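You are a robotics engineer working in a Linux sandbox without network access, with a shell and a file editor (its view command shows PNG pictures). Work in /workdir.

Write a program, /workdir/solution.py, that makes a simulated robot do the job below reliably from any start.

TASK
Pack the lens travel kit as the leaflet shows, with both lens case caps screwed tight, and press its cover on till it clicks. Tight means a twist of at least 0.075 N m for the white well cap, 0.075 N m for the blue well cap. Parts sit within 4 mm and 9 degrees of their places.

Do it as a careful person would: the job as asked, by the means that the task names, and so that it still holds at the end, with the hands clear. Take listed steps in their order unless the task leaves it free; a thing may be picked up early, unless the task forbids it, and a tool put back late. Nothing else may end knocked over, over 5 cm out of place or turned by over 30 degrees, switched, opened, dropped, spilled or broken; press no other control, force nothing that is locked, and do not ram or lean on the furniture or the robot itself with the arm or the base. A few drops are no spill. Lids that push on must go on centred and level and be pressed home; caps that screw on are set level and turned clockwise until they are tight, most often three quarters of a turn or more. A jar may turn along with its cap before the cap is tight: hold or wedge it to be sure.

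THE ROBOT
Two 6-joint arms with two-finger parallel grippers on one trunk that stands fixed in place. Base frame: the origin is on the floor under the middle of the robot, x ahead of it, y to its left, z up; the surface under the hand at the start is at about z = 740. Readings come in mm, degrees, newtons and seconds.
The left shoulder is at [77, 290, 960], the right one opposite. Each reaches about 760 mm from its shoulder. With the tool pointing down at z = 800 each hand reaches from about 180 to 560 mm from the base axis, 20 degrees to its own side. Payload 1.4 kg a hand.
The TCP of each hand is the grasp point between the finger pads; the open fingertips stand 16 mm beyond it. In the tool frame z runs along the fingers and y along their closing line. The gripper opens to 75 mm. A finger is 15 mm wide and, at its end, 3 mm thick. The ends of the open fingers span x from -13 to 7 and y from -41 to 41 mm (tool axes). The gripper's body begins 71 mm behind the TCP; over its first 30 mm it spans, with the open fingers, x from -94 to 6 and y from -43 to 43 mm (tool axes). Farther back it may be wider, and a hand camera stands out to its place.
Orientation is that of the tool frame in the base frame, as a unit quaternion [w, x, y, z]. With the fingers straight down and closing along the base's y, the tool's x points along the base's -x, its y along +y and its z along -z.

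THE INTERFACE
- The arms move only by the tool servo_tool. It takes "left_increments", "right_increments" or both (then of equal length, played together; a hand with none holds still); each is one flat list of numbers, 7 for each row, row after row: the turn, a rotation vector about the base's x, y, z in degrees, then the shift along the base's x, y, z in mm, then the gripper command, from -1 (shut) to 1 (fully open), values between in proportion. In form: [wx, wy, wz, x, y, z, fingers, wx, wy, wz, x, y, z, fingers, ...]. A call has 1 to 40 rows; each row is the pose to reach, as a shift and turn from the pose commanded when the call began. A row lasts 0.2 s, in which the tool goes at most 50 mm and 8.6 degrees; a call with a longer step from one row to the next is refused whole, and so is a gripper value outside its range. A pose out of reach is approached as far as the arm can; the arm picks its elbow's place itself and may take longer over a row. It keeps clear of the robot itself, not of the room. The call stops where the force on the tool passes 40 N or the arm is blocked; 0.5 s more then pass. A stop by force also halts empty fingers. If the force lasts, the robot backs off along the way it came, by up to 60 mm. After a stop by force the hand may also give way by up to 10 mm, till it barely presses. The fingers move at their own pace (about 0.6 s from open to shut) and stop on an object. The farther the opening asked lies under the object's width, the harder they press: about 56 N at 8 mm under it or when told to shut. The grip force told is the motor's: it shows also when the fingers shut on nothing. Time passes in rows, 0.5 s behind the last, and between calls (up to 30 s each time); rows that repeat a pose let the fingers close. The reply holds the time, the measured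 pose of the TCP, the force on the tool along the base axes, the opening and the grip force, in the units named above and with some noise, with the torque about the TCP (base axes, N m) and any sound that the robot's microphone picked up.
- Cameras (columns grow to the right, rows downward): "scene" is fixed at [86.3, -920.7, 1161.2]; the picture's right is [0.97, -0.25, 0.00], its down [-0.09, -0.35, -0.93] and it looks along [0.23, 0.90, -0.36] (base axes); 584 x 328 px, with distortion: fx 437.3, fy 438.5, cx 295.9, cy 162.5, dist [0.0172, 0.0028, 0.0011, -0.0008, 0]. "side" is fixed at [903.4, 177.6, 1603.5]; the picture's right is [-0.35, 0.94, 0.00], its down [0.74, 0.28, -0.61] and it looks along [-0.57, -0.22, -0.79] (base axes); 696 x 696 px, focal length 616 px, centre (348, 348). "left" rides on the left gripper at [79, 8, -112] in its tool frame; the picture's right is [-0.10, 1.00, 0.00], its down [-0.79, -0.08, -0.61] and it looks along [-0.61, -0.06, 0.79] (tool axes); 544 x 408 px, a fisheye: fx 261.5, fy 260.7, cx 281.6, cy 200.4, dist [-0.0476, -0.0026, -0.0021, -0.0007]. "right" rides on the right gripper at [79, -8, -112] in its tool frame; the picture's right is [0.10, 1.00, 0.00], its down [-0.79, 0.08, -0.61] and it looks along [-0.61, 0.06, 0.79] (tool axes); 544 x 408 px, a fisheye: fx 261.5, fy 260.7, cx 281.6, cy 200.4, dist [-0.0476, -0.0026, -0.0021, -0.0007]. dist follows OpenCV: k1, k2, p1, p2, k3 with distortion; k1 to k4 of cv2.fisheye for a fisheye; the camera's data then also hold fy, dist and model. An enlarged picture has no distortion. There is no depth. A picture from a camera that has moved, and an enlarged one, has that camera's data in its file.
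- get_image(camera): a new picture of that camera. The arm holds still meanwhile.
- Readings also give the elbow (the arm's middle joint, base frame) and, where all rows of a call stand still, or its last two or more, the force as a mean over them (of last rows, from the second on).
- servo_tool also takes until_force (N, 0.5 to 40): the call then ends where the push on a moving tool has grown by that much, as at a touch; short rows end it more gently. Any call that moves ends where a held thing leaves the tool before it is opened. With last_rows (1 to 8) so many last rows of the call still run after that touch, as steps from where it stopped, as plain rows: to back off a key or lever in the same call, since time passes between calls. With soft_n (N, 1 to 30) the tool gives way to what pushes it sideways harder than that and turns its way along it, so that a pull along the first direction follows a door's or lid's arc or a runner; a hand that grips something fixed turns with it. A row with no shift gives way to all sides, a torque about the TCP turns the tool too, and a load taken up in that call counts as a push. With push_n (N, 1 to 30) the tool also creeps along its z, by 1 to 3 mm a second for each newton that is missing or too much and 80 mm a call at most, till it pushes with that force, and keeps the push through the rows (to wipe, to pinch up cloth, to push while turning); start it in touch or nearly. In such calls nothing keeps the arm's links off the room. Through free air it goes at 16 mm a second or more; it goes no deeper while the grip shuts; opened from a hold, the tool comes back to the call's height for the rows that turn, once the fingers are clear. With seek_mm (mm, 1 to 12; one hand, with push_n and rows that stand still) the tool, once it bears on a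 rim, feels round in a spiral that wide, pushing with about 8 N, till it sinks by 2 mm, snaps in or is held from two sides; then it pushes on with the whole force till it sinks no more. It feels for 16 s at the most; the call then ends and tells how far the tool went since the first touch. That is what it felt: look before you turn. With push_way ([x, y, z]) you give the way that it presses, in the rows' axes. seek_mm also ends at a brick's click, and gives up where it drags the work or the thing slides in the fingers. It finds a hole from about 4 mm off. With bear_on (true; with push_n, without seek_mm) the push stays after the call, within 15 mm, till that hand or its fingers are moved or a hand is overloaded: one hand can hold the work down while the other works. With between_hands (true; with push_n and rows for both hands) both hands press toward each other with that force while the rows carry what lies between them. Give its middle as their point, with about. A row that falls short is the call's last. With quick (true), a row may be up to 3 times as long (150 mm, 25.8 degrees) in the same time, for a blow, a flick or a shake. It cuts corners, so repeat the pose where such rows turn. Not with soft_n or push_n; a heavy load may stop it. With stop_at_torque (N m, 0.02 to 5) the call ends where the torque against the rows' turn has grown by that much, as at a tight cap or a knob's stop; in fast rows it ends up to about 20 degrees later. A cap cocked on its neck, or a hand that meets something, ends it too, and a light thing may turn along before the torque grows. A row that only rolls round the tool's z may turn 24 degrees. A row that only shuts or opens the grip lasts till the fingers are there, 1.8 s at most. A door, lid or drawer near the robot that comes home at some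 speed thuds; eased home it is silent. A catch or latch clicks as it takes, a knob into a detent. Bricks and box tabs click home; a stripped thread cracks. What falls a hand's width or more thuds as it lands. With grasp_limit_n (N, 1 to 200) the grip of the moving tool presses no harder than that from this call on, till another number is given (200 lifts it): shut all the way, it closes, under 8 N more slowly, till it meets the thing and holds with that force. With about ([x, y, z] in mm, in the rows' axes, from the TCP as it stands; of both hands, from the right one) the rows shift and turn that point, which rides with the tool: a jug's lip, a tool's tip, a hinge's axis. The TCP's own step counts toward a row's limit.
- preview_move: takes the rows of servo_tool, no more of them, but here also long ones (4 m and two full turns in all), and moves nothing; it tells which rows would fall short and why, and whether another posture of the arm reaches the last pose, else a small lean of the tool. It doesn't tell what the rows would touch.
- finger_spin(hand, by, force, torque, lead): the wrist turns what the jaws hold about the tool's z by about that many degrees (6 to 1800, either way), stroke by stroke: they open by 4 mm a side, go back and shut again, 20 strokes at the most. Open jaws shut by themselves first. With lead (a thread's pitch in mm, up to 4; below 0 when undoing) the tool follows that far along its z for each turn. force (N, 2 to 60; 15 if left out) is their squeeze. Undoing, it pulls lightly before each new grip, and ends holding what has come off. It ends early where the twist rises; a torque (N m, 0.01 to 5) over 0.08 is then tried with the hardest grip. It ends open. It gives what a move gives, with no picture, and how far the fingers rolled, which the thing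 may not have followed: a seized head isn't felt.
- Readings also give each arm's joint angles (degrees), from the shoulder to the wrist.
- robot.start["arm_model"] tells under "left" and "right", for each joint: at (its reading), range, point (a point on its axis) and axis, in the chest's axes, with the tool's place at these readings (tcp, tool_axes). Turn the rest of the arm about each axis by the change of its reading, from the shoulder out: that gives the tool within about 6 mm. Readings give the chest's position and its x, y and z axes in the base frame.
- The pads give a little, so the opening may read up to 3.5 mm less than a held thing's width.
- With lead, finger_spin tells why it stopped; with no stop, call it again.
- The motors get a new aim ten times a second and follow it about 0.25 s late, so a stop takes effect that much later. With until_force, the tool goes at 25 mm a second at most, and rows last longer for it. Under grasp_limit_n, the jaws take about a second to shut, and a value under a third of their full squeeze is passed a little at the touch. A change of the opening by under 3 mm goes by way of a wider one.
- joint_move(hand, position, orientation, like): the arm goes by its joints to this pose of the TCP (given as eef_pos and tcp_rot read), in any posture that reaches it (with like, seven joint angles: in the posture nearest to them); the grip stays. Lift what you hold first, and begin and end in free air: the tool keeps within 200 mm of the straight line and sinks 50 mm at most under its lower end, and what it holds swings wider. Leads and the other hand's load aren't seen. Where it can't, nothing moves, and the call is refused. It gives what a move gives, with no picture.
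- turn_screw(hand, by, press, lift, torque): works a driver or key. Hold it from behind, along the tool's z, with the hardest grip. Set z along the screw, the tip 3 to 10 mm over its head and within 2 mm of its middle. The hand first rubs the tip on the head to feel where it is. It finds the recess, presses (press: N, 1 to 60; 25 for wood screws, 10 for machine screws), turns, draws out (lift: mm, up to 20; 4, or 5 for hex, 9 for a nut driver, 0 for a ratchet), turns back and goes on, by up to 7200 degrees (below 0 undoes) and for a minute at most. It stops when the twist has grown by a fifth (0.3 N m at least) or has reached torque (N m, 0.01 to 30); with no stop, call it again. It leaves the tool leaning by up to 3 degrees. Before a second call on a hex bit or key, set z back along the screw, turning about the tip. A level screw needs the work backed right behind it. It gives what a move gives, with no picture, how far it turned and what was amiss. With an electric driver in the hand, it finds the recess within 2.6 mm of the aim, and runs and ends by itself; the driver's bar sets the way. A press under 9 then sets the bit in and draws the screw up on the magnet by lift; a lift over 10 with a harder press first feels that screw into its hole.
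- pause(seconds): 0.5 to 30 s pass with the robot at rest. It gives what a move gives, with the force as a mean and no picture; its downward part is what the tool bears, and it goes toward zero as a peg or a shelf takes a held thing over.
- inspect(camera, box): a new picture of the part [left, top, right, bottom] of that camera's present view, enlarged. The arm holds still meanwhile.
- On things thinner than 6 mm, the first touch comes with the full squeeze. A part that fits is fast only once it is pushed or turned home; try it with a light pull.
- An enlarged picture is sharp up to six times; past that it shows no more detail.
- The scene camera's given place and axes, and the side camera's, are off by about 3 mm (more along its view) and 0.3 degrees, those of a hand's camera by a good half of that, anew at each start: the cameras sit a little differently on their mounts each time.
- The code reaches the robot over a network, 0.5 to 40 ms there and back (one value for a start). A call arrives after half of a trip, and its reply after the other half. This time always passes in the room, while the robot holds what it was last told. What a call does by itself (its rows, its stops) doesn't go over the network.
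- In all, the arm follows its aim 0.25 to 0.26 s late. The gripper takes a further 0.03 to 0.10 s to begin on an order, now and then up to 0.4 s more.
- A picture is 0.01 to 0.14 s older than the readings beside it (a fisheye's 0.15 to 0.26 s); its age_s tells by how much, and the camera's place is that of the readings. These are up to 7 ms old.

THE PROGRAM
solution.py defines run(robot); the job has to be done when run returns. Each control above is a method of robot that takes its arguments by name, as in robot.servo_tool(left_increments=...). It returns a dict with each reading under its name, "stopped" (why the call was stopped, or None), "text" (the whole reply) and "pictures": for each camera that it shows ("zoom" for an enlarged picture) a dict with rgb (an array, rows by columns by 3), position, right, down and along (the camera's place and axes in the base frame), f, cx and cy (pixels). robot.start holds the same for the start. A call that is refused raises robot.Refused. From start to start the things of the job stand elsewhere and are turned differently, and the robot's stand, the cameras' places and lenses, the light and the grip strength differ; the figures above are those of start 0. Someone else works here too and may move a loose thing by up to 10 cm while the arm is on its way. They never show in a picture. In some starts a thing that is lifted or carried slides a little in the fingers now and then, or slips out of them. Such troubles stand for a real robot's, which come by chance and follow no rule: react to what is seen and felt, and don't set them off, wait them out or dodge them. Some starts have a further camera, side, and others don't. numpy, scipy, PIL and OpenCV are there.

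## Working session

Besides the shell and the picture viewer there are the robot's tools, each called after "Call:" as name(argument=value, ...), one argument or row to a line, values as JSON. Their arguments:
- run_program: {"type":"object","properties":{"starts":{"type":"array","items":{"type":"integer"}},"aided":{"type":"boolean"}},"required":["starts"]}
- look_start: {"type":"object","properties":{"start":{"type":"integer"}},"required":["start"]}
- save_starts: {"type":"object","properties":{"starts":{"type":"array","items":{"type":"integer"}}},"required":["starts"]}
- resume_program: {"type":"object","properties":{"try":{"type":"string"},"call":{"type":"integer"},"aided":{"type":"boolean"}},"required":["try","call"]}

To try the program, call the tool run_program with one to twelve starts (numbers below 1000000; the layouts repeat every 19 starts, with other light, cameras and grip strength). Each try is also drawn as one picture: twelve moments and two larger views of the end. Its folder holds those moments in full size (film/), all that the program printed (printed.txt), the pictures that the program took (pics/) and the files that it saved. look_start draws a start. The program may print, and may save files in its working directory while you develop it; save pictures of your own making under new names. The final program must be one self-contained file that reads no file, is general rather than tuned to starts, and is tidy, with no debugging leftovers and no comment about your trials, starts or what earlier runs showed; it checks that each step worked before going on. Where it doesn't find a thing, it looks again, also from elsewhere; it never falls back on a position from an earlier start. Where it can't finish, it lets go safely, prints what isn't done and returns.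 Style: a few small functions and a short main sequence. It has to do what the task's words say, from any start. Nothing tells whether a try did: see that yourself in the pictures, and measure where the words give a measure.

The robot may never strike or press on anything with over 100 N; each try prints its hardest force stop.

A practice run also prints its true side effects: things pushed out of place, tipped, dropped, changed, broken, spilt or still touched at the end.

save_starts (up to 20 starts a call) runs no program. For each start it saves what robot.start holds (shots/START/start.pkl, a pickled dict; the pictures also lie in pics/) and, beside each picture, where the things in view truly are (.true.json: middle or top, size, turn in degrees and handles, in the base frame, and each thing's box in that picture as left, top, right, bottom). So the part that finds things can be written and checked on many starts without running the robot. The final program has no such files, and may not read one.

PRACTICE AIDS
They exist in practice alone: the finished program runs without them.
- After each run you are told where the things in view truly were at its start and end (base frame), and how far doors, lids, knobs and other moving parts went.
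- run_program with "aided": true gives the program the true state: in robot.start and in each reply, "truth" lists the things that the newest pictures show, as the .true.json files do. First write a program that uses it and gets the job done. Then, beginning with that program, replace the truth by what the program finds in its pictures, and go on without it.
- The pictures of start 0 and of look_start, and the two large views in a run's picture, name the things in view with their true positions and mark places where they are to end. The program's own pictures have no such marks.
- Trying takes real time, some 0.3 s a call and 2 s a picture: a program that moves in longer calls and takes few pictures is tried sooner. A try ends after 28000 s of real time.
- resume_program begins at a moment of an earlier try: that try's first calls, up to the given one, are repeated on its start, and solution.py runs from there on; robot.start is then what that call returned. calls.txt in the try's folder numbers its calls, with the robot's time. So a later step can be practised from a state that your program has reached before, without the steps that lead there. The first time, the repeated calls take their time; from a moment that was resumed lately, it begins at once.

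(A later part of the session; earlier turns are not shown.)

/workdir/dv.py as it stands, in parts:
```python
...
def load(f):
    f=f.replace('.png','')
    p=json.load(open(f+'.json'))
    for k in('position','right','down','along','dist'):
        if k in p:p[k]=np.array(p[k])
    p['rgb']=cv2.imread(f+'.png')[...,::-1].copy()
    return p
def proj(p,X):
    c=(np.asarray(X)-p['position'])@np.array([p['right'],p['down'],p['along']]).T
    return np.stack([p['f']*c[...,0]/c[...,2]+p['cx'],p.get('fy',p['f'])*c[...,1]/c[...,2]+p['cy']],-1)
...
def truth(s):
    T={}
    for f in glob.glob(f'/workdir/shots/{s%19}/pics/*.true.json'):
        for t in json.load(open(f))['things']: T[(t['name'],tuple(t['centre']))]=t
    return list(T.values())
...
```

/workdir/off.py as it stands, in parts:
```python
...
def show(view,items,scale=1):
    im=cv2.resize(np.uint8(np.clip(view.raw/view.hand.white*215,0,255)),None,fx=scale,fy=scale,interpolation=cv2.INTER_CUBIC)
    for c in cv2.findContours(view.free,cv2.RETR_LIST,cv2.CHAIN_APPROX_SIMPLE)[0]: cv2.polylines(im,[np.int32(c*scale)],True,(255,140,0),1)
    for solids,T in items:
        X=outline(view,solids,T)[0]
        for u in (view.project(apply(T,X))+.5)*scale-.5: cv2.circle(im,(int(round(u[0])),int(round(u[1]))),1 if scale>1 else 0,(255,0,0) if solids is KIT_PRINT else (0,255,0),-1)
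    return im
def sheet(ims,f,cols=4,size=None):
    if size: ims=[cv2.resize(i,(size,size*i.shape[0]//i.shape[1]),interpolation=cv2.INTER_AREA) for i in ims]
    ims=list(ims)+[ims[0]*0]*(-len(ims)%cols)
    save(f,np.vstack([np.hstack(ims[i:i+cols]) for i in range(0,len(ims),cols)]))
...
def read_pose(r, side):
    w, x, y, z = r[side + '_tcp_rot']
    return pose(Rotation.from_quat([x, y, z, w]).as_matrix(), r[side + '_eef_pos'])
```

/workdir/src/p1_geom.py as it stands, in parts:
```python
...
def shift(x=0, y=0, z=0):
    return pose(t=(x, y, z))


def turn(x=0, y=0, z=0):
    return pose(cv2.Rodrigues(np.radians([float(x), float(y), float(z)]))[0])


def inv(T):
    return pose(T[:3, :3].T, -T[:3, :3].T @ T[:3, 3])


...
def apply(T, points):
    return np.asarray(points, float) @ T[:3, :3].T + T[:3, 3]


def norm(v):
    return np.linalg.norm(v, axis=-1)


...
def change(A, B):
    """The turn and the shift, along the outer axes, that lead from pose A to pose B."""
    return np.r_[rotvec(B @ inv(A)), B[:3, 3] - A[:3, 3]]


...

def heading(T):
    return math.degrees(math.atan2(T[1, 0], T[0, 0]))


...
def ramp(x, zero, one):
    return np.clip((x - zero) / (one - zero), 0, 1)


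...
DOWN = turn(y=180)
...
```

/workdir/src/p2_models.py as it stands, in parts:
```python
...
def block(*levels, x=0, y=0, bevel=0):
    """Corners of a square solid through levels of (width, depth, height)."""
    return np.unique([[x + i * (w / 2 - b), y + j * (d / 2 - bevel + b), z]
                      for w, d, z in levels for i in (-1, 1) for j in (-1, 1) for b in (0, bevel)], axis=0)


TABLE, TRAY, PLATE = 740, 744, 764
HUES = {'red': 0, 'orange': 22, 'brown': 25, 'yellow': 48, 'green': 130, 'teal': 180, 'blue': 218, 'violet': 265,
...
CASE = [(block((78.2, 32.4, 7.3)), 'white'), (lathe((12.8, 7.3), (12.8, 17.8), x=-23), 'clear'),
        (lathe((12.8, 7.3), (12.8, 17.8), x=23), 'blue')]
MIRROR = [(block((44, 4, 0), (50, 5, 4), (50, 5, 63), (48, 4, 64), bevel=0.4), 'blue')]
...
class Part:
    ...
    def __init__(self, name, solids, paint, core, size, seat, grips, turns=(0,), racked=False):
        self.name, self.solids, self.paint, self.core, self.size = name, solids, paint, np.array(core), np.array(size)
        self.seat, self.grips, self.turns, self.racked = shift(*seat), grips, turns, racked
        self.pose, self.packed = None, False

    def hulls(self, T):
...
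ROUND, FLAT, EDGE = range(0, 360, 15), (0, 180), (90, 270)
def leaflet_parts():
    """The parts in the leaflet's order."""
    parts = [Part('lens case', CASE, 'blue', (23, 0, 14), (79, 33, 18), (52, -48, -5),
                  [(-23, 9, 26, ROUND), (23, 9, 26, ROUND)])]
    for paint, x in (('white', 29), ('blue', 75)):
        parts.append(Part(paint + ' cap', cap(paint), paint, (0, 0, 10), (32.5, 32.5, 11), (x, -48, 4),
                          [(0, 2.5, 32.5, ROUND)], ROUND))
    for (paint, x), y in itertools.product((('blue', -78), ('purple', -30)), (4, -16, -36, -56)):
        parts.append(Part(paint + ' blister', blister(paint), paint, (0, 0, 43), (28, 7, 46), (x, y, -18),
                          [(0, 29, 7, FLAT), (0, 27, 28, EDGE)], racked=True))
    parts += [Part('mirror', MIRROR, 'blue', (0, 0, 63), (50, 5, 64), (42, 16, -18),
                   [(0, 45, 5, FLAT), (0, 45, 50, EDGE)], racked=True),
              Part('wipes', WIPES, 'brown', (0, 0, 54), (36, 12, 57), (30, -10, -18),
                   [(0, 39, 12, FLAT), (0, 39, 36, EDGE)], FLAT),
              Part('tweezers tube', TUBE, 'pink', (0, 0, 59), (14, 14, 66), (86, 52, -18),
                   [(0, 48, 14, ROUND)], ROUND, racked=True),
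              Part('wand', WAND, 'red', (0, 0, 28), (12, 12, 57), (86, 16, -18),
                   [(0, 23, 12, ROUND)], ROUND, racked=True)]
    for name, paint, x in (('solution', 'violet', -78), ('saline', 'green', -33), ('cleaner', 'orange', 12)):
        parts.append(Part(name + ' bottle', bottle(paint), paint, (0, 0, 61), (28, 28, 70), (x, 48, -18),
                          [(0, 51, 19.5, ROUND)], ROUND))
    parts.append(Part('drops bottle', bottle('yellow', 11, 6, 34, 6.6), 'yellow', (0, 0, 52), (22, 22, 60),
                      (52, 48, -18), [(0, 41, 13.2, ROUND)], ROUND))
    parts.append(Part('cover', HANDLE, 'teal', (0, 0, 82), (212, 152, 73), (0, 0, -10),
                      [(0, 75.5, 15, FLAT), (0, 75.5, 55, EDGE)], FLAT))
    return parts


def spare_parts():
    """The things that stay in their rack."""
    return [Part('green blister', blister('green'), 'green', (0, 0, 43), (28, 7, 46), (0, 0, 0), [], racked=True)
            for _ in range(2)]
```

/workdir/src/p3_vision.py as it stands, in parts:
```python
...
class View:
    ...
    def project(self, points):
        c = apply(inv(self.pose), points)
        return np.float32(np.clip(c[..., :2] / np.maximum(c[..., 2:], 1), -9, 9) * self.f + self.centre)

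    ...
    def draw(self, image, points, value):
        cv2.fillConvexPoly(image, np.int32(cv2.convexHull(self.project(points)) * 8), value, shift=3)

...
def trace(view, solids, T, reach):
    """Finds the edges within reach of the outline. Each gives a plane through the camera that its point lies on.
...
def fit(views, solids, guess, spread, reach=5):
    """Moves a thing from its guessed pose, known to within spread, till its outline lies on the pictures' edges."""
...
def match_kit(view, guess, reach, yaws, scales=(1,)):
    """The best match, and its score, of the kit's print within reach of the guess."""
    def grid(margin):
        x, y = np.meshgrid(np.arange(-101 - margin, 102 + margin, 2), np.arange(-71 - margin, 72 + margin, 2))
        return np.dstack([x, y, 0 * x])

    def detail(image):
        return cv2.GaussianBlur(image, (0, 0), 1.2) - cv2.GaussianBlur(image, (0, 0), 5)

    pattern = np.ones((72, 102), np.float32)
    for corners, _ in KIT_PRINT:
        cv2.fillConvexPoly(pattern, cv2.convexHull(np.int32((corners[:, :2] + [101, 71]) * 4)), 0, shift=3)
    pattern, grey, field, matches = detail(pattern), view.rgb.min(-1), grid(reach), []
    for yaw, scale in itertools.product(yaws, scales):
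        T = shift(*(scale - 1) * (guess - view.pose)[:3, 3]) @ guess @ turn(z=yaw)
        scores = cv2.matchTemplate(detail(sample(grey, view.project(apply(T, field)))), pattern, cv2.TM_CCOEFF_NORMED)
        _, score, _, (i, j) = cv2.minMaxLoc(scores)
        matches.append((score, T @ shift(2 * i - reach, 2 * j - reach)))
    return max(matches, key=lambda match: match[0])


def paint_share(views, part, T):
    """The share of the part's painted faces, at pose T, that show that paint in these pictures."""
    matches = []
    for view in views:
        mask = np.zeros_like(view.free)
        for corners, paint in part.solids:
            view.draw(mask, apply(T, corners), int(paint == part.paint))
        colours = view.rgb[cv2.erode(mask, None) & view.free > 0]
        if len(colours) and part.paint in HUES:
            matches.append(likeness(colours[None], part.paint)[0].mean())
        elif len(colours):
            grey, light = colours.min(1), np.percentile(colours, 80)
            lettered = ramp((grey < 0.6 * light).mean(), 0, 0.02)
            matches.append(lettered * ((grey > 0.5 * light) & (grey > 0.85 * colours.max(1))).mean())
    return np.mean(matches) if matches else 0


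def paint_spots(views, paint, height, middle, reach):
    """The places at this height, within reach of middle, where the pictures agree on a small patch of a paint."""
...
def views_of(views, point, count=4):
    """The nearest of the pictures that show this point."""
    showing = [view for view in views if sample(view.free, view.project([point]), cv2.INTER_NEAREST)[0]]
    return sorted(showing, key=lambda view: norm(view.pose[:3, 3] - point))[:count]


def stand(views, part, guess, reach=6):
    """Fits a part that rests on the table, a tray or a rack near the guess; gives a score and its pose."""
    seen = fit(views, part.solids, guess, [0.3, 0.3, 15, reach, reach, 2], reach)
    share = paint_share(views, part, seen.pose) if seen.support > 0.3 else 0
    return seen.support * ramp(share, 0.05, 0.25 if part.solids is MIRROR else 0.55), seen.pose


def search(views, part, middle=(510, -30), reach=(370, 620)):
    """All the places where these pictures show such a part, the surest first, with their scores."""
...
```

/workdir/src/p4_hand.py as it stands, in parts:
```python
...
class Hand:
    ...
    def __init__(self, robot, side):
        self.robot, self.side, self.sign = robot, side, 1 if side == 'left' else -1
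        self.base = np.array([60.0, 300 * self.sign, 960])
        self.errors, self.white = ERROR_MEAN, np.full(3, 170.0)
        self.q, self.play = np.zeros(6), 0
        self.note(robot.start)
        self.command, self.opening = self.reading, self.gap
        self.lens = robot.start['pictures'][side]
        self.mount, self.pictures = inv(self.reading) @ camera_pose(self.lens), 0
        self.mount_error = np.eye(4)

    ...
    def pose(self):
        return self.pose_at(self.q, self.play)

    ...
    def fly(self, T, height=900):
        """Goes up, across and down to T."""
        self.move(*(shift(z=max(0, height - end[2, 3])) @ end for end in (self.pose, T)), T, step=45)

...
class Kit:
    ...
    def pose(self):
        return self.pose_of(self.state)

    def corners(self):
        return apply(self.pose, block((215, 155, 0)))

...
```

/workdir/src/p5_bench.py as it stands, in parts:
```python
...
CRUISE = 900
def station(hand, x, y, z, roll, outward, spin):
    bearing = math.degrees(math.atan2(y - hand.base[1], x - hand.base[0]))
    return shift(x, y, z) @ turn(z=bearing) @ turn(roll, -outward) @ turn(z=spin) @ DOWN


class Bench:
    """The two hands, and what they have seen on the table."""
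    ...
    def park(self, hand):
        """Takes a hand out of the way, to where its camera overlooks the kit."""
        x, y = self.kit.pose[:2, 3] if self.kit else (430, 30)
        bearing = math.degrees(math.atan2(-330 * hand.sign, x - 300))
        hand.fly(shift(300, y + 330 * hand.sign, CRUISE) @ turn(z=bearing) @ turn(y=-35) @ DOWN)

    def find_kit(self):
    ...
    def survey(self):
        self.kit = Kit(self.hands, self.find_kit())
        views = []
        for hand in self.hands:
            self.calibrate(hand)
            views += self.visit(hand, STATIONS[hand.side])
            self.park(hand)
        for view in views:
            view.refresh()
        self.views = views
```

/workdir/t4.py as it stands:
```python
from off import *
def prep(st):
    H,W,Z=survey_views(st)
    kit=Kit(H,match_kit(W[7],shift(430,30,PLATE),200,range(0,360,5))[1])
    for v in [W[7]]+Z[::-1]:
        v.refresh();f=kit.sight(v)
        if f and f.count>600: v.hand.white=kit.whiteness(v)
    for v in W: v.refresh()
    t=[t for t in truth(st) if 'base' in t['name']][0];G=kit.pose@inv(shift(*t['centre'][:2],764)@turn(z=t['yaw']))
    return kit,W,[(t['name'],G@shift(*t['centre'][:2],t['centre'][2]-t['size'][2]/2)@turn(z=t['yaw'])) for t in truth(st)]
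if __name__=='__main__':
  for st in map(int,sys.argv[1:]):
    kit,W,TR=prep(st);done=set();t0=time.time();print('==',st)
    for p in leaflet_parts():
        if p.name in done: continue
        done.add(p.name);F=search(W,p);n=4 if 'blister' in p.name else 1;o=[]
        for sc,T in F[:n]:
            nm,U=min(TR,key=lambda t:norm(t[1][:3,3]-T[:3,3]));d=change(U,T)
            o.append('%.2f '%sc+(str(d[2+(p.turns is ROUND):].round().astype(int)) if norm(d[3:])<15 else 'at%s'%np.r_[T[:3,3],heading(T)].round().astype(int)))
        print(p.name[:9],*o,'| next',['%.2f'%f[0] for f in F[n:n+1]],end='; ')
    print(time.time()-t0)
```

```bash
cd /workdir
python3 - <<'E'
s=open('/workdir/src/p4_hand.py').read()
s=s.replace("self.command, self.opening = self.reading, self.gap","self.command, self.opening = self.reading, 75")
open('/workdir/src/p4_hand.py','w').write(s)
s=open('/workdir/src/p2_models.py').read()
s=s.replace('''TABLE, TRAY, PLATE''','''def sunk(solids, depth):
    """What shows of painted solids that stand in a hole."""
    return [(np.maximum(corners, [-np.inf, -np.inf, depth]), paint) for corners, paint in solids
            if corners[:, 2].max() > depth]


TABLE, TRAY, PLATE''',1)
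open('/workdir/src/p2_models.py','w').write(s)
s=open('/workdir/src/p3_vision.py').read()
s=s.replace("seen = fit(views, part.solids, guess, [0.3","seen = fit(views, sunk(part.solids, 12 * part.racked), guess, [0.3")
s=s.replace("        for corners, paint in part.solids:\n            view.draw(mask","        for corners, paint in sunk(part.solids, 12 * part.racked):\n            view.draw(mask")
open('/workdir/src/p3_vision.py','w').write(s)
s=open('/workdir/src/p5_bench.py').read()
s=s.replace('''        bearing = math.degrees(math.atan2(-330 * hand.sign, x - 300))
        hand.fly(shift(300, y + 330 * hand.sign, CRUISE) @ turn(z=bearing) @ turn(y=-35) @ DOWN)
''','''        place = np.array([300, y + 330 * hand.sign, CRUISE])
        spin = np.clip(bearing([x, y, 0] - place) - bearing(place - hand.base), -75, 75)
        hand.fly(station(hand, *place, 0, 0, spin) @ turn(y=-35))
''')
s=s.replace('''    bearing = math.degrees(math.atan2(y - hand.base[1], x - hand.base[0]))
    return shift(x, y, z) @ turn(z=bearing) @''','''    return shift(x, y, z) @ turn(z=bearing([x, y, z] - hand.base)) @''')
s=s.replace('''        self.views = views
''','''        self.views = views
        self.identify(views, self.parts + self.spares)

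    def identify(self, views, parts, *region):
        """Gives each of these parts the surest place in the pictures that no other part has taken."""
        finds = {}
        for part in sorted(parts, key=lambda part: -part.size.max()):
            if part.name not in finds:
                finds[part.name] = search(views, part, *region)
            part.score, part.pose = next(((score, T) for score, T in finds[part.name] if score > 0.35 and self.vacant(part, T)), (0, None))
        self.finds = finds

    def others(self, part):
        return [other for other in self.parts + self.spares if other is not part and other.pose is not None]

    def vacant(self, part, T):
        return not any(np.all(abs(apply(inv(other.pose) @ T, part.core) - other.size * [0, 0, 0.5]) < other.size / 2 + [8, 8, 40])
                       for other in self.others(part))
''')
open('/workdir/src/p5_bench.py','w').write(s)
s=open('/workdir/src/p1_geom.py').read()
s=s.replace('''def heading(T):
    return math.degrees(math.atan2(T[1, 0], T[0, 0]))
''','''def bearing(v):
    return math.degrees(math.atan2(v[1], v[0]))


def heading(T):
    return bearing(T[:, 0])
''')
open('/workdir/src/p1_geom.py','w').write(s)
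E
cat >> off.py <<'E'
def read_log(run):
    d=glob.glob(f'/workdir/runs/{run}')[0]
    return [l for f in sorted(glob.glob(d+'/log[0-9]*.pkl')) for l in pickle.load(open(f,'rb'))]
def unpack(r):
    r=dict(r)
    if 'pictures' in r: r['pictures']={c:dict(p,rgb=cv2.imdecode(p['rgb'],1)) for c,p in r['pictures'].items()}
    return r
class Done(BaseException): pass
class Replay:
    Refused=type('Refused',(Exception,),{})
    def __init__(s,run,stop=None,lenient=False): s.L=read_log(run); s.start=unpack(s.L[0][2]); s.n=0; s.stop=stop or len(s.L)-1; s.lenient=lenient
    def __getattr__(s,name):
        def call(**k):
            if s.n>=s.stop: raise Done()
            s.n+=1
            if s.L[s.n][0]!=name: print('DIVERGED at',s.n,name,s.L[s.n][0]); raise Done()
            r=unpack(s.L[s.n][2])
            if s.lenient: r['text']=''
            return r
        return call
E
cat > t6.py <<'E'
from off import *
import t4
OUT={}
for st in map(int,sys.argv[2:]):
    t0=time.time()
    if st in(2,4,5,9,11,13,14,16):
        kit,W,TR=t4.prep(st);b=Bench(kit.hands[0].robot);b.hands=kit.hands[::-1];b.kit=kit;b.identify(W,b.parts+b.spares)
    else:
        b=Bench(Replay(f'01[45]_start{st}',lenient=True));b.survey();kit=b.kit
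    t=[t for t in truth(st) if 'base' in t['name']][0];G=kit.pose@inv(shift(*t['centre'][:2],764)@turn(z=t['yaw']))
    TR=[(t['name'],G@shift(*t['centre'][:2],t['centre'][2]-t['size'][2]/2)@turn(z=t['yaw'])) for t in truth(st)]
    o=[];worst=0
    for p in b.parts+b.spares:
        if p.pose is None: o.append(p.name+' MISSING');continue
        nm,U=min(TR,key=lambda t:norm(t[1][:3,3]-p.pose[:3,3]));d=norm(change(U,p.pose)[3:])
        if d<15: worst=max(worst,d)
        nxt=max([s for s,T in b.finds[p.name] if b.vacant(p,T) and norm(T[:3,3]-p.pose[:3,3])>15]+[0])
        if (d>15 and p.name not in('lens case','white cap','blue cap','wipes','cover','green blister')) or p.score<.6 or nxt>p.score-.3: o.append('%s %.2f/%.2f d%.0f'%(p.name,p.score,nxt,d))
    print(st,'worst %.1f'%worst,*o,'t%.0f'%(time.time()-t0),sep='; ')
    OUT[st]=dict(kit=kit.state,order=[h.side for h in kit.hands],poses=[p.pose for p in b.parts+b.spares])
pickle.dump(OUT,open(sys.argv[1],'wb'))
E
(python3 t6.py tmp/layA.pkl 0 2 3 4 5 6 7 8 9 > tmp/a.txt 2>&1 &) ; python3 t6.py tmp/layB.pkl 10 11 13 14 15 16 17 18; sleep 20; cat tmp/a.txt
```

```text
10; worst 5.2; blue cap 0.63/0.59 d55; purple blister 0.53/0.00 d4; saline bottle 0.57/0.00 d3; green blister 0.59/0.00 d44; t12
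11; worst 3.2; cover 0.68/0.58 d133; t12
13; worst 2.7; blue blister 0.56/0.00 d3; purple blister 0.58/0.00 d2; cover MISSING; green blister 0.59/0.00 d43; t11
14; worst 4.4; blue blister 0.53/0.32 d2; purple blister 0.83/0.54 d1; purple blister 0.74/0.54 d3; purple blister 0.66/0.54 d4; purple blister 0.64/0.54 d4; saline bottle 0.59/0.00 d3; cover 0.70/0.54 d135; green blister 0.58/0.00 d43; green blister 0.53/0.00 d43; t11
15; worst 5.7; blue blister 0.67/0.40 d3; blue blister 0.65/0.40 d2; blue blister 0.62/0.40 d3; purple blister 0.58/0.27 d2; purple blister 0.47/0.27 d2; mirror MISSING; drops bottle 0.59/0.00 d6; green blister 0.59/0.00 d42; t13
16; worst 5.7; blue blister 0.55/0.33 d3; green blister 0.60/0.00 d43; t12
17; worst 3.7; blue blister 0.62/0.59 d0; blue blister 0.62/0.59 d2; blue blister 0.62/0.59 d2; blue blister 0.60/0.59 d24; purple blister 0.56/0.00 d1; saline bottle 0.41/0.00 d4; cover 0.65/0.64 d128; green blister 0.59/0.00 d43; green blister 0.57/0.00 d44; t13
18; worst 3.5; purple blister 0.57/0.00 d2; cover 0.54/0.52 d129; t14
0; worst 3.5; blue blister 0.73/0.50 d2; blue blister 0.68/0.50 d2; blue blister 0.68/0.50 d2; blue blister 0.56/0.50 d1; cover 0.59/0.00 d129; green blister 0.57/0.00 d43; t12
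2; worst 4.2; t11
3; worst 3.6; purple blister 0.59/0.19 d1; cover 0.59/0.51 d128; green blister 0.57/0.00 d44; t12
4; worst 2.9; lens case 0.68/0.39 d78; white cap 0.59/0.38 d89; blue blister 0.62/0.38 d2; purple blister 0.58/0.00 d1; purple blister 0.57/0.00 d2; green blister 0.59/0.00 d43; t11
5; worst 2.5; blue blister 0.65/0.38 d1; t13
6; worst 6.0; green blister 0.57/0.00 d42; t12
7; worst 3.1; blue blister 0.81/0.64 d1; blue blister 0.81/0.64 d1; blue blister 0.77/0.64 d2; blue blister 0.66/0.64 d2; purple blister 0.59/0.00 d1; cover 0.62/0.53 d130; t12
8; worst 2.9; purple blister 0.58/0.00 d1; t13
9; worst 7.7; cover 0.61/0.59 d133; t13
```

```bash
cd /workdir && cat > t7.py <<'E'
from off import *
import t4
ims=[]
for st,names in[(15,['mirror']),(17,['blue blister','cover']),(10,['blue cap']),(7,['blue blister']),(18,['cover'])]:
    b=Bench(Replay(f'01[45]_start{st}',lenient=True));b.survey()
    for n in names:
        p=[p for p in b.parts if p.name==n][0]
        print(st,n,[('%.2f'%s,np.r_[T[:3,3],heading(T)].round().astype(int).tolist()) for s,T in b.finds[n][:7]])
        c=b.finds[n][0][1][:3,3] if st!=15 else np.array([393,-281,746.])
        for v in views_of(b.views,c+p.core)[:4]:
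            im=show(v,[(p.solids,T) for s,T in b.finds[n] if s>.35],2);u=np.int32(np.clip(v.project(c+p.core)*2,170,1088-170))
            ims.append(im[u[1]-170:u[1]+170,u[0]-170:u[0]+170])
        ims+=[ims[0]*0]*(-len(ims)%4)
sheet(ims,'tmp/s.png',4,280)
E
python3 t7.py
```

```text
15 mirror [('0.35', [242, 234, 746, -94]), ('0.34', [241, 153, 747, -94]), ('0.31', [388, -262, 742, -86]), ('0.00', [256, -301, 745, -91]), ('0.00', [201, -102, 746, -125]), ('0.00', [190, -133, 746, -124]), ('0.00', [294, 287, 744, -97])]
17 blue blister [('0.63', [574, -167, 745, 175]), ('0.62', [399, 236, 746, -84]), ('0.62', [446, 369, 747, -89]), ('0.62', [452, 193, 745, -88]), ('0.60', [577, -210, 746, -164]), ('0.59', [396, 323, 746, -87]), ('0.44', [577, -209, 748, -160])]
17 cover [('0.65', [578, 276, 745, -89]), ('0.64', [582, 294, 740, -89]), ('0.00', [424, 133, 741, -113]), ('0.00', [462, 144, 744, 171]), ('0.00', [454, 201, 740, -88]), ('0.00', [519, -134, 742, -32]), ('0.00', [412, -71, 742, -64])]
10 blue cap [('0.83', [369, -8, 747, -19]), ('0.63', [624, -351, 743, 4]), ('0.59', [632, -650, 743, -1]), ('0.00', [571, 110, 744, -3]), ('0.00', [467, 220, 742, 0]), ('0.00', [428, 341, 741, 6]), ('0.00', [479, 392, 744, 2])]
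7 blue blister [('0.81', [341, 324, 746, -90]), ('0.81', [339, 500, 746, -89]), ('0.77', [289, 456, 747, -88]), ('0.66', [289, 367, 748, -90]), ('0.64', [501, -546, 747, -117]), ('0.45', [566, -621, 746, -160]), ('0.33', [467, -121, 747, -138])]
18 cover [('0.54', [469, 257, 744, -90]), ('0.52', [469, 278, 745, -90]), ('0.00', [350, 160, 743, -149]), ('0.00', [378, 109, 740, 172]), ('0.00', [324, -110, 742, 171]), ('0.00', [325, -170, 742, -30]), ('0.00', [345, 102, 742, 173])]
```

View /workdir/tmp/s.png

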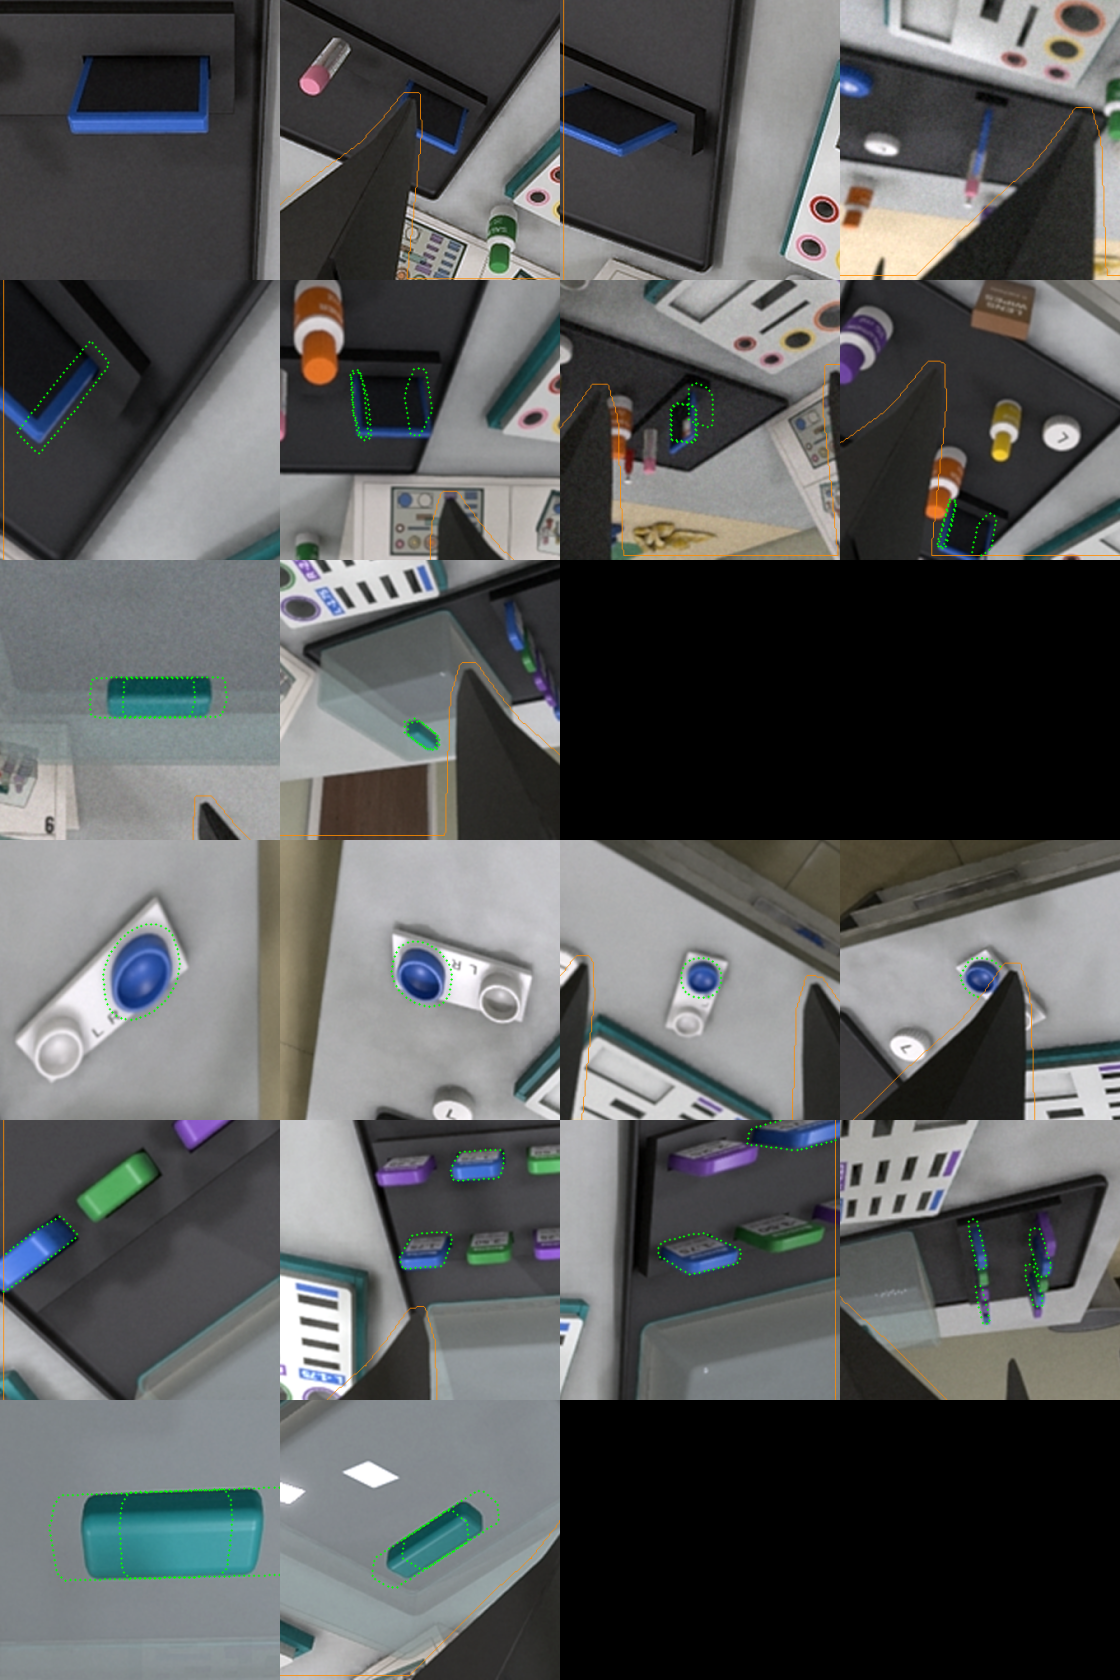

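```bash
cd /workdir && python3 - <<'E'
s=open('/workdir/src/p3_vision.py').read()
old=s[s.index("def stand("):]
new='''Find = collections.namedtuple('Find', 'score pose')


def surest(finds):
    return max(finds, key=lambda find: find.score)


def stand(views, part, guess, reach=6):
    """Fits a part that rests on the table, a tray or a rack near the guess."""
    seen = fit(views, sunk(part.solids, 12 * part.racked), guess, [0.3, 0.3, 15, reach, reach, 2], reach)
    share = paint_share(views, part, seen.pose) if seen.support > 0.3 else 0
    return Find(seen.support * ramp(share, 0.05, 0.25 if part.solids is MIRROR else 0.55), seen.pose)


def search(views, part, middle=(510, -30), reach=(370, 620)):
    """All the places where these pictures show such a part, the surest first."""
    level = TRAY + 2 if part.racked else (TABLE + TRAY) / 2
    yaws = (0,) if part.turns is ROUND else range(0, 360, 20) if part.solids is CASE else range(-180, 0, 30)
    finds = []
    for spot in paint_spots(views, part.paint, level + part.core[2], middle, reach)[:12]:
        near = views_of(views, spot)
        guesses = [shift(*spot) @ turn(z=yaw) @ shift(*-part.core) for yaw in yaws]
        guesses.sort(key=lambda T: -sum(trace(view, part.solids, T, 3)[:, 8].sum() for view in near))
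        best = surest(stand(near, part, T) for T in guesses[:3])
        if best.score > 0.1:
            finds.append(surest(stand(near, part, best.pose @ shift(x)) for x in (-18, -9, 0, 9, 18)
                                if abs(x) < 0.4 * part.size[0]))
    return sorted(finds, key=lambda find: -find.score)


'''
s=s.replace(old,new)
s=s.replace("matches.append((score, T @ shift(2 * i - reach, 2 * j - reach)))\n    return max(matches, key=lambda match: match[0])","matches.append(Find(score, T @ shift(2 * i - reach, 2 * j - reach)))\n    return surest(matches)")
open('/workdir/src/p3_vision.py','w').write(s)
E
tail -5 src/p3_vision.py; head -3 src/p4_hand.py
(python3 t6.py tmp/layA.pkl 0 2 3 4 5 6 7 8 9 > tmp/a.txt 2>&1 &) ; python3 t6.py tmp/layB.pkl 10 11 13 14 15 16 17 18 | sed 's/green blister[^;]*;//g'; sleep 25; cat tmp/a.txt| sed 's/green blister[^;]*;//g'
```

```text
            finds.append(surest(stand(near, part, best.pose @ shift(x)) for x in (-18, -9, 0, 9, 18)
                                if abs(x) < 0.4 * part.size[0]))
    return sorted(finds, key=lambda find: -find.score)


# ---------------------------------------------------------------- moving

class Hand:
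10; worst 5.4; blue cap 0.67/0.67 d298; purple blister 0.54/0.00 d4;  t17
11; worst 3.5; blue blister 0.74/0.45 d3; t17
13; worst 2.8; blue blister 0.55/0.00 d3; purple blister 0.59/0.00 d2; purple blister 0.57/0.00 d2; cover MISSING;  t14
14; worst 5.0; white cap 0.85/0.59 d72; blue blister 0.52/0.33 d2; purple blister 0.84/0.57 d1; purple blister 0.73/0.57 d4; purple blister 0.64/0.57 d4; purple blister 0.63/0.57 d5;  t15
15; worst 5.9; purple blister 0.66/0.41 d3; purple blister 0.60/0.41 d3; purple blister 0.52/0.41 d3; drops bottle 0.59/0.00 d6;   t17
16; worst 5.9; blue blister 0.75/0.55 d2; blue blister 0.74/0.55 d3; blue blister 0.70/0.55 d2; blue blister 0.57/0.55 d3; purple blister 0.68/0.44 d5; purple blister 0.67/0.44 d3;  t16
17; worst 3.7; blue blister 0.63/0.55 d2; blue blister 0.63/0.55 d2; blue blister 0.62/0.55 d1; blue blister 0.62/0.55 d0; purple blister 0.57/0.00 d1; saline bottle 0.41/0.00 d4;   t17
18; worst 3.7; blue blister 0.75/0.51 d2; blue blister 0.72/0.51 d2; blue blister 0.69/0.51 d1; blue blister 0.69/0.51 d2; purple blister 0.58/0.00 d2; t17
0; worst 4.8; blue blister 0.74/0.57 d1; blue blister 0.66/0.57 d2; blue blister 0.66/0.57 d2; blue blister 0.61/0.57 d191;  t18
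2; worst 3.9; white cap 0.64/0.47 d72; t16
3; worst 3.6; purple blister 0.58/0.29 d1;  t16
4; worst 3.0; white cap 0.61/0.39 d90; blue blister 0.73/0.58 d2; blue blister 0.72/0.58 d3; blue blister 0.72/0.58 d2; blue blister 0.64/0.58 d2; purple blister 0.57/0.00 d2; purple blister 0.56/0.00 d3;  t16
5; worst 3.3; white cap 0.95/0.72 d199; blue blister 0.63/0.37 d1; t16
6; worst 6.2; blue blister 0.77/0.57 d4; blue blister 0.77/0.57 d4; blue blister 0.70/0.57 d1; blue blister 0.67/0.57 d3;  t16
7; worst 3.1; blue blister 0.81/0.64 d1; blue blister 0.80/0.64 d1; blue blister 0.77/0.64 d2; blue blister 0.65/0.64 d2; purple blister 0.59/0.00 d1; t16
8; worst 3.0; purple blister 0.60/0.00 d2; t17
9; worst 7.9; t16
```

```bash
cd /workdir && python3 - <<'E'
s=open('/workdir/src/p3_vision.py').read()
a=s.index("def stand(");b=s.index("def search(")
s=s[:a]+'''def stand(views, part, guess, reach=6):
    """Fits a part that rests on the table, a tray or a rack near the guess."""
    seen = fit(views, part.showing, guess, [0.3, 0.3, 15, reach, reach, 2], reach)
    return Find(seen.support, seen.pose)


def rate(views, part, T):
    """How well each picture by itself bears out the part's outline and paint at about pose T."""
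    fits = [fit([view], part.showing, T, [0.3, 0.3, 1, 1, 1, 0.5], 3) for view in views]
    support = sum(seen.count for seen in fits) / (10 + sum(seen.count / max(seen.support, 0.1) for seen in fits))
    return Find(support * ramp(paint_share(views, part, T), 0.05, 0.25 if part.racked else 0.55), T)


'''+s[b:]
s=s.replace('''        if best.score > 0.1:
            finds.append(surest(stand(near, part, best.pose @ shift(x)) for x in (-18, -9, 0, 9, 18)
                                if abs(x) < 0.4 * part.size[0]))
''','''        if best.score > 0.25:
            slides = [best.pose @ shift(x) for x in (-18, -9, 0, 9, 18) if abs(x) < 0.4 * part.size[0]]
            finds.append(rate(near, part, surest(stand(near, part, T) for T in slides).pose))
''').replace("in sunk(part.solids, 12 * part.racked):","in part.showing:")
open('/workdir/src/p3_vision.py','w').write(s)
s=open('/workdir/src/p2_models.py').read()
s=s.replace("        self.pose, self.packed = None, False\n","        self.showing, self.pose, self.packed = sunk(solids, 12 * racked), None, False\n")
open('/workdir/src/p2_models.py','w').write(s)
s=open('/workdir/t6.py').read()
s=s.replace("nxt=max([s for s,T in b.finds[p.name] if b.vacant(p,T) and norm(T[:3,3]-p.pose[:3,3])>15]+[0])","nxt,at=max([(s,T[:2,3].round().tolist()) for s,T in b.finds[p.name] if b.vacant(p,T) and norm(T[:3,3]-p.pose[:3,3])>15]+[(0,'')])")
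s=s.replace("o.append('%s %.2f/%.2f d%.0f'%(p.name,p.score,nxt,d))","o.append('%s %.2f/%.2f%s d%.0f'%(p.name,p.score,nxt,at,d))").replace("p.score-.3","p.score-.2")
open('/workdir/t6.py','w').write(s)
E
(python3 t6.py tmp/layA.pkl 0 2 3 4 5 6 7 8 9 > tmp/a.txt 2>&1 &) ; python3 t6.py tmp/layB.pkl 10 11 13 14 15 16 17 18 ; sleep 25; cat tmp/a.txt
```

```text
10; worst 5.4; blue cap 0.62/0.54[632.0, -649.0] d54; blue blister 0.55/0.00 d3; purple blister 0.59/0.00 d4; green blister 0.59/0.00 d44; t17
11; worst 3.5; blue blister 0.72/0.57[251.0, 379.0] d1; blue blister 0.64/0.57[251.0, 379.0] d2; blue blister 0.61/0.57[251.0, 379.0] d182; purple blister 0.51/0.42[372.0, -4.0] d3; t18
13; worst 2.8; blue blister 0.59/0.00 d2; blue blister 0.59/0.00 d3; blue blister 0.59/0.00 d2; purple blister 0.56/0.00 d2; purple blister 0.55/0.00 d2; purple blister 0.53/0.00 d1; cover MISSING; green blister 0.57/0.00 d43; t16
14; worst 5.0; blue blister 0.59/0.30[520.0, -612.0] d4; blue blister 0.50/0.30[520.0, -612.0] d2; purple blister 0.69/0.52[233.0, 106.0] d4; green blister 0.38/0.00 d43; t17
15; worst 5.9; blue blister 0.57/0.00 d3; purple blister 0.62/0.46[388.0, -41.0] d3; purple blister 0.57/0.46[388.0, -41.0] d3; t18
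0; worst 4.6; blue blister 0.60/0.44[513.0, -633.0] d2; blue blister 0.60/0.44[513.0, -633.0] d2; green blister 0.57/0.00 d42; green blister 0.54/0.00 d43; t18
2; worst 3.9; white cap 0.57/0.37[638.0, -271.0] d72; blue blister 0.59/0.00 d3; green blister 0.57/0.00 d44; t17
3; worst 3.6; purple blister 0.57/0.40[421.0, -11.0] d2; purple blister 0.55/0.40[421.0, -11.0] d1; green blister 0.58/0.00 d44; green blister 0.57/0.00 d44; t19
4; worst 3.0; white cap 0.59/0.44[223.0, 442.0] d90; blue blister 0.59/0.45[516.0, -134.0] d2; purple blister 0.56/0.00 d3; purple blister 0.54/0.00 d2; green blister 0.57/0.00 d43; t17
5; worst 3.3; white cap 0.84/0.75[158.0, -486.0] d60; blue blister 0.59/0.39[435.0, -325.0] d1; purple blister 0.59/0.38[336.0, -49.0] d1; t18
Traceback (most recent call last):
  File "/workdir/t6.py", line 17, in <module>
    nxt,at=max([(s,T[:2,3].round().tolist()) for s,T in b.finds[p.name] if b.vacant(p,T) and norm(T[:3,3]-p.pose[:3,3])>15]+[(0,'')])
           ~~~^^^^^^^^^^^^^^^^^^^^^^^^^^^^^^^^^^^^^^^^^^^^^^^^^^^^^^^^^^^^^^^^^^^^^^^^^^^^^^^^^^^^^^^^^^^^^^^^^^^^^^^^^^^^^^^^^^^^^^^
TypeError: '>' not supported between instances of 'str' and 'list'Traceback (most recent call last):
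  File "/workdir/t6.py", line 17, in <module>
    nxt,at=max([(s,T[:2,3].round().tolist()) for s,T in b.finds[p.name] if b.vacant(p,T) and norm(T[:3,3]-p.pose[:3,3])>15]+[(0,'')])
           ~~~^^^^^^^^^^^^^^^^^^^^^^^^^^^^^^^^^^^^^^^^^^^^^^^^^^^^^^^^^^^^^^^^^^^^^^^^^^^^^^^^^^^^^^^^^^^^^^^^^^^^^^^^^^^^^^^^^^^^^^^
TypeError: '>' not supported between instances of 'str' and 'list'
```

```bash
cd /workdir && cat > t8.py <<'E'
from off import *
BODY=[block((100,86,-71),(100,86,-101),x=-44),block((60,60,-101),(60,60,-200),x=-44),block((30,46,-100),(30,46,-130),x=85),block((100,20,-105),(100,20,-125),x=35)]
ims=[]
for st,cam,side in[(0,'side','right'),(15,'side','left'),(16,'side','right'),(18,'side','right'),(18,'side','left'),(0,'scene','right')]:
    r=pickle.load(open(f'shots/{st}/start.pkl','rb'));p=load(f'shots/{st}/pics/000_{cam}');T=read_pose(r,side)
    c=proj(p,apply(T,[-10,0,-90]));d=np.dot(T[:3,3]-p['position'],p['along']);h=170*p['f']/d;s=250/h
    M=np.array([[s,0,250-s*c[0]],[0,s,250-s*c[1]]]);im=cv2.warpAffine(np.uint8((p['rgb']/255)**.55*255),M,(500,500),flags=cv2.INTER_CUBIC)
    for S in BODY:
        u=(proj(p,apply(T,S))-c)*s+250
        for i,j in itertools.combinations(range(8),2):
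            if (S[i]!=S[j]).sum()==1: cv2.line(im,tuple(np.int32(u[i])),tuple(np.int32(u[j])),(255,60,0),1,cv2.LINE_AA)
    ims.append(im)
sheet(ims,'tmp/s.png',3)
E
python3 t8.py
```

```text
(no output)
```

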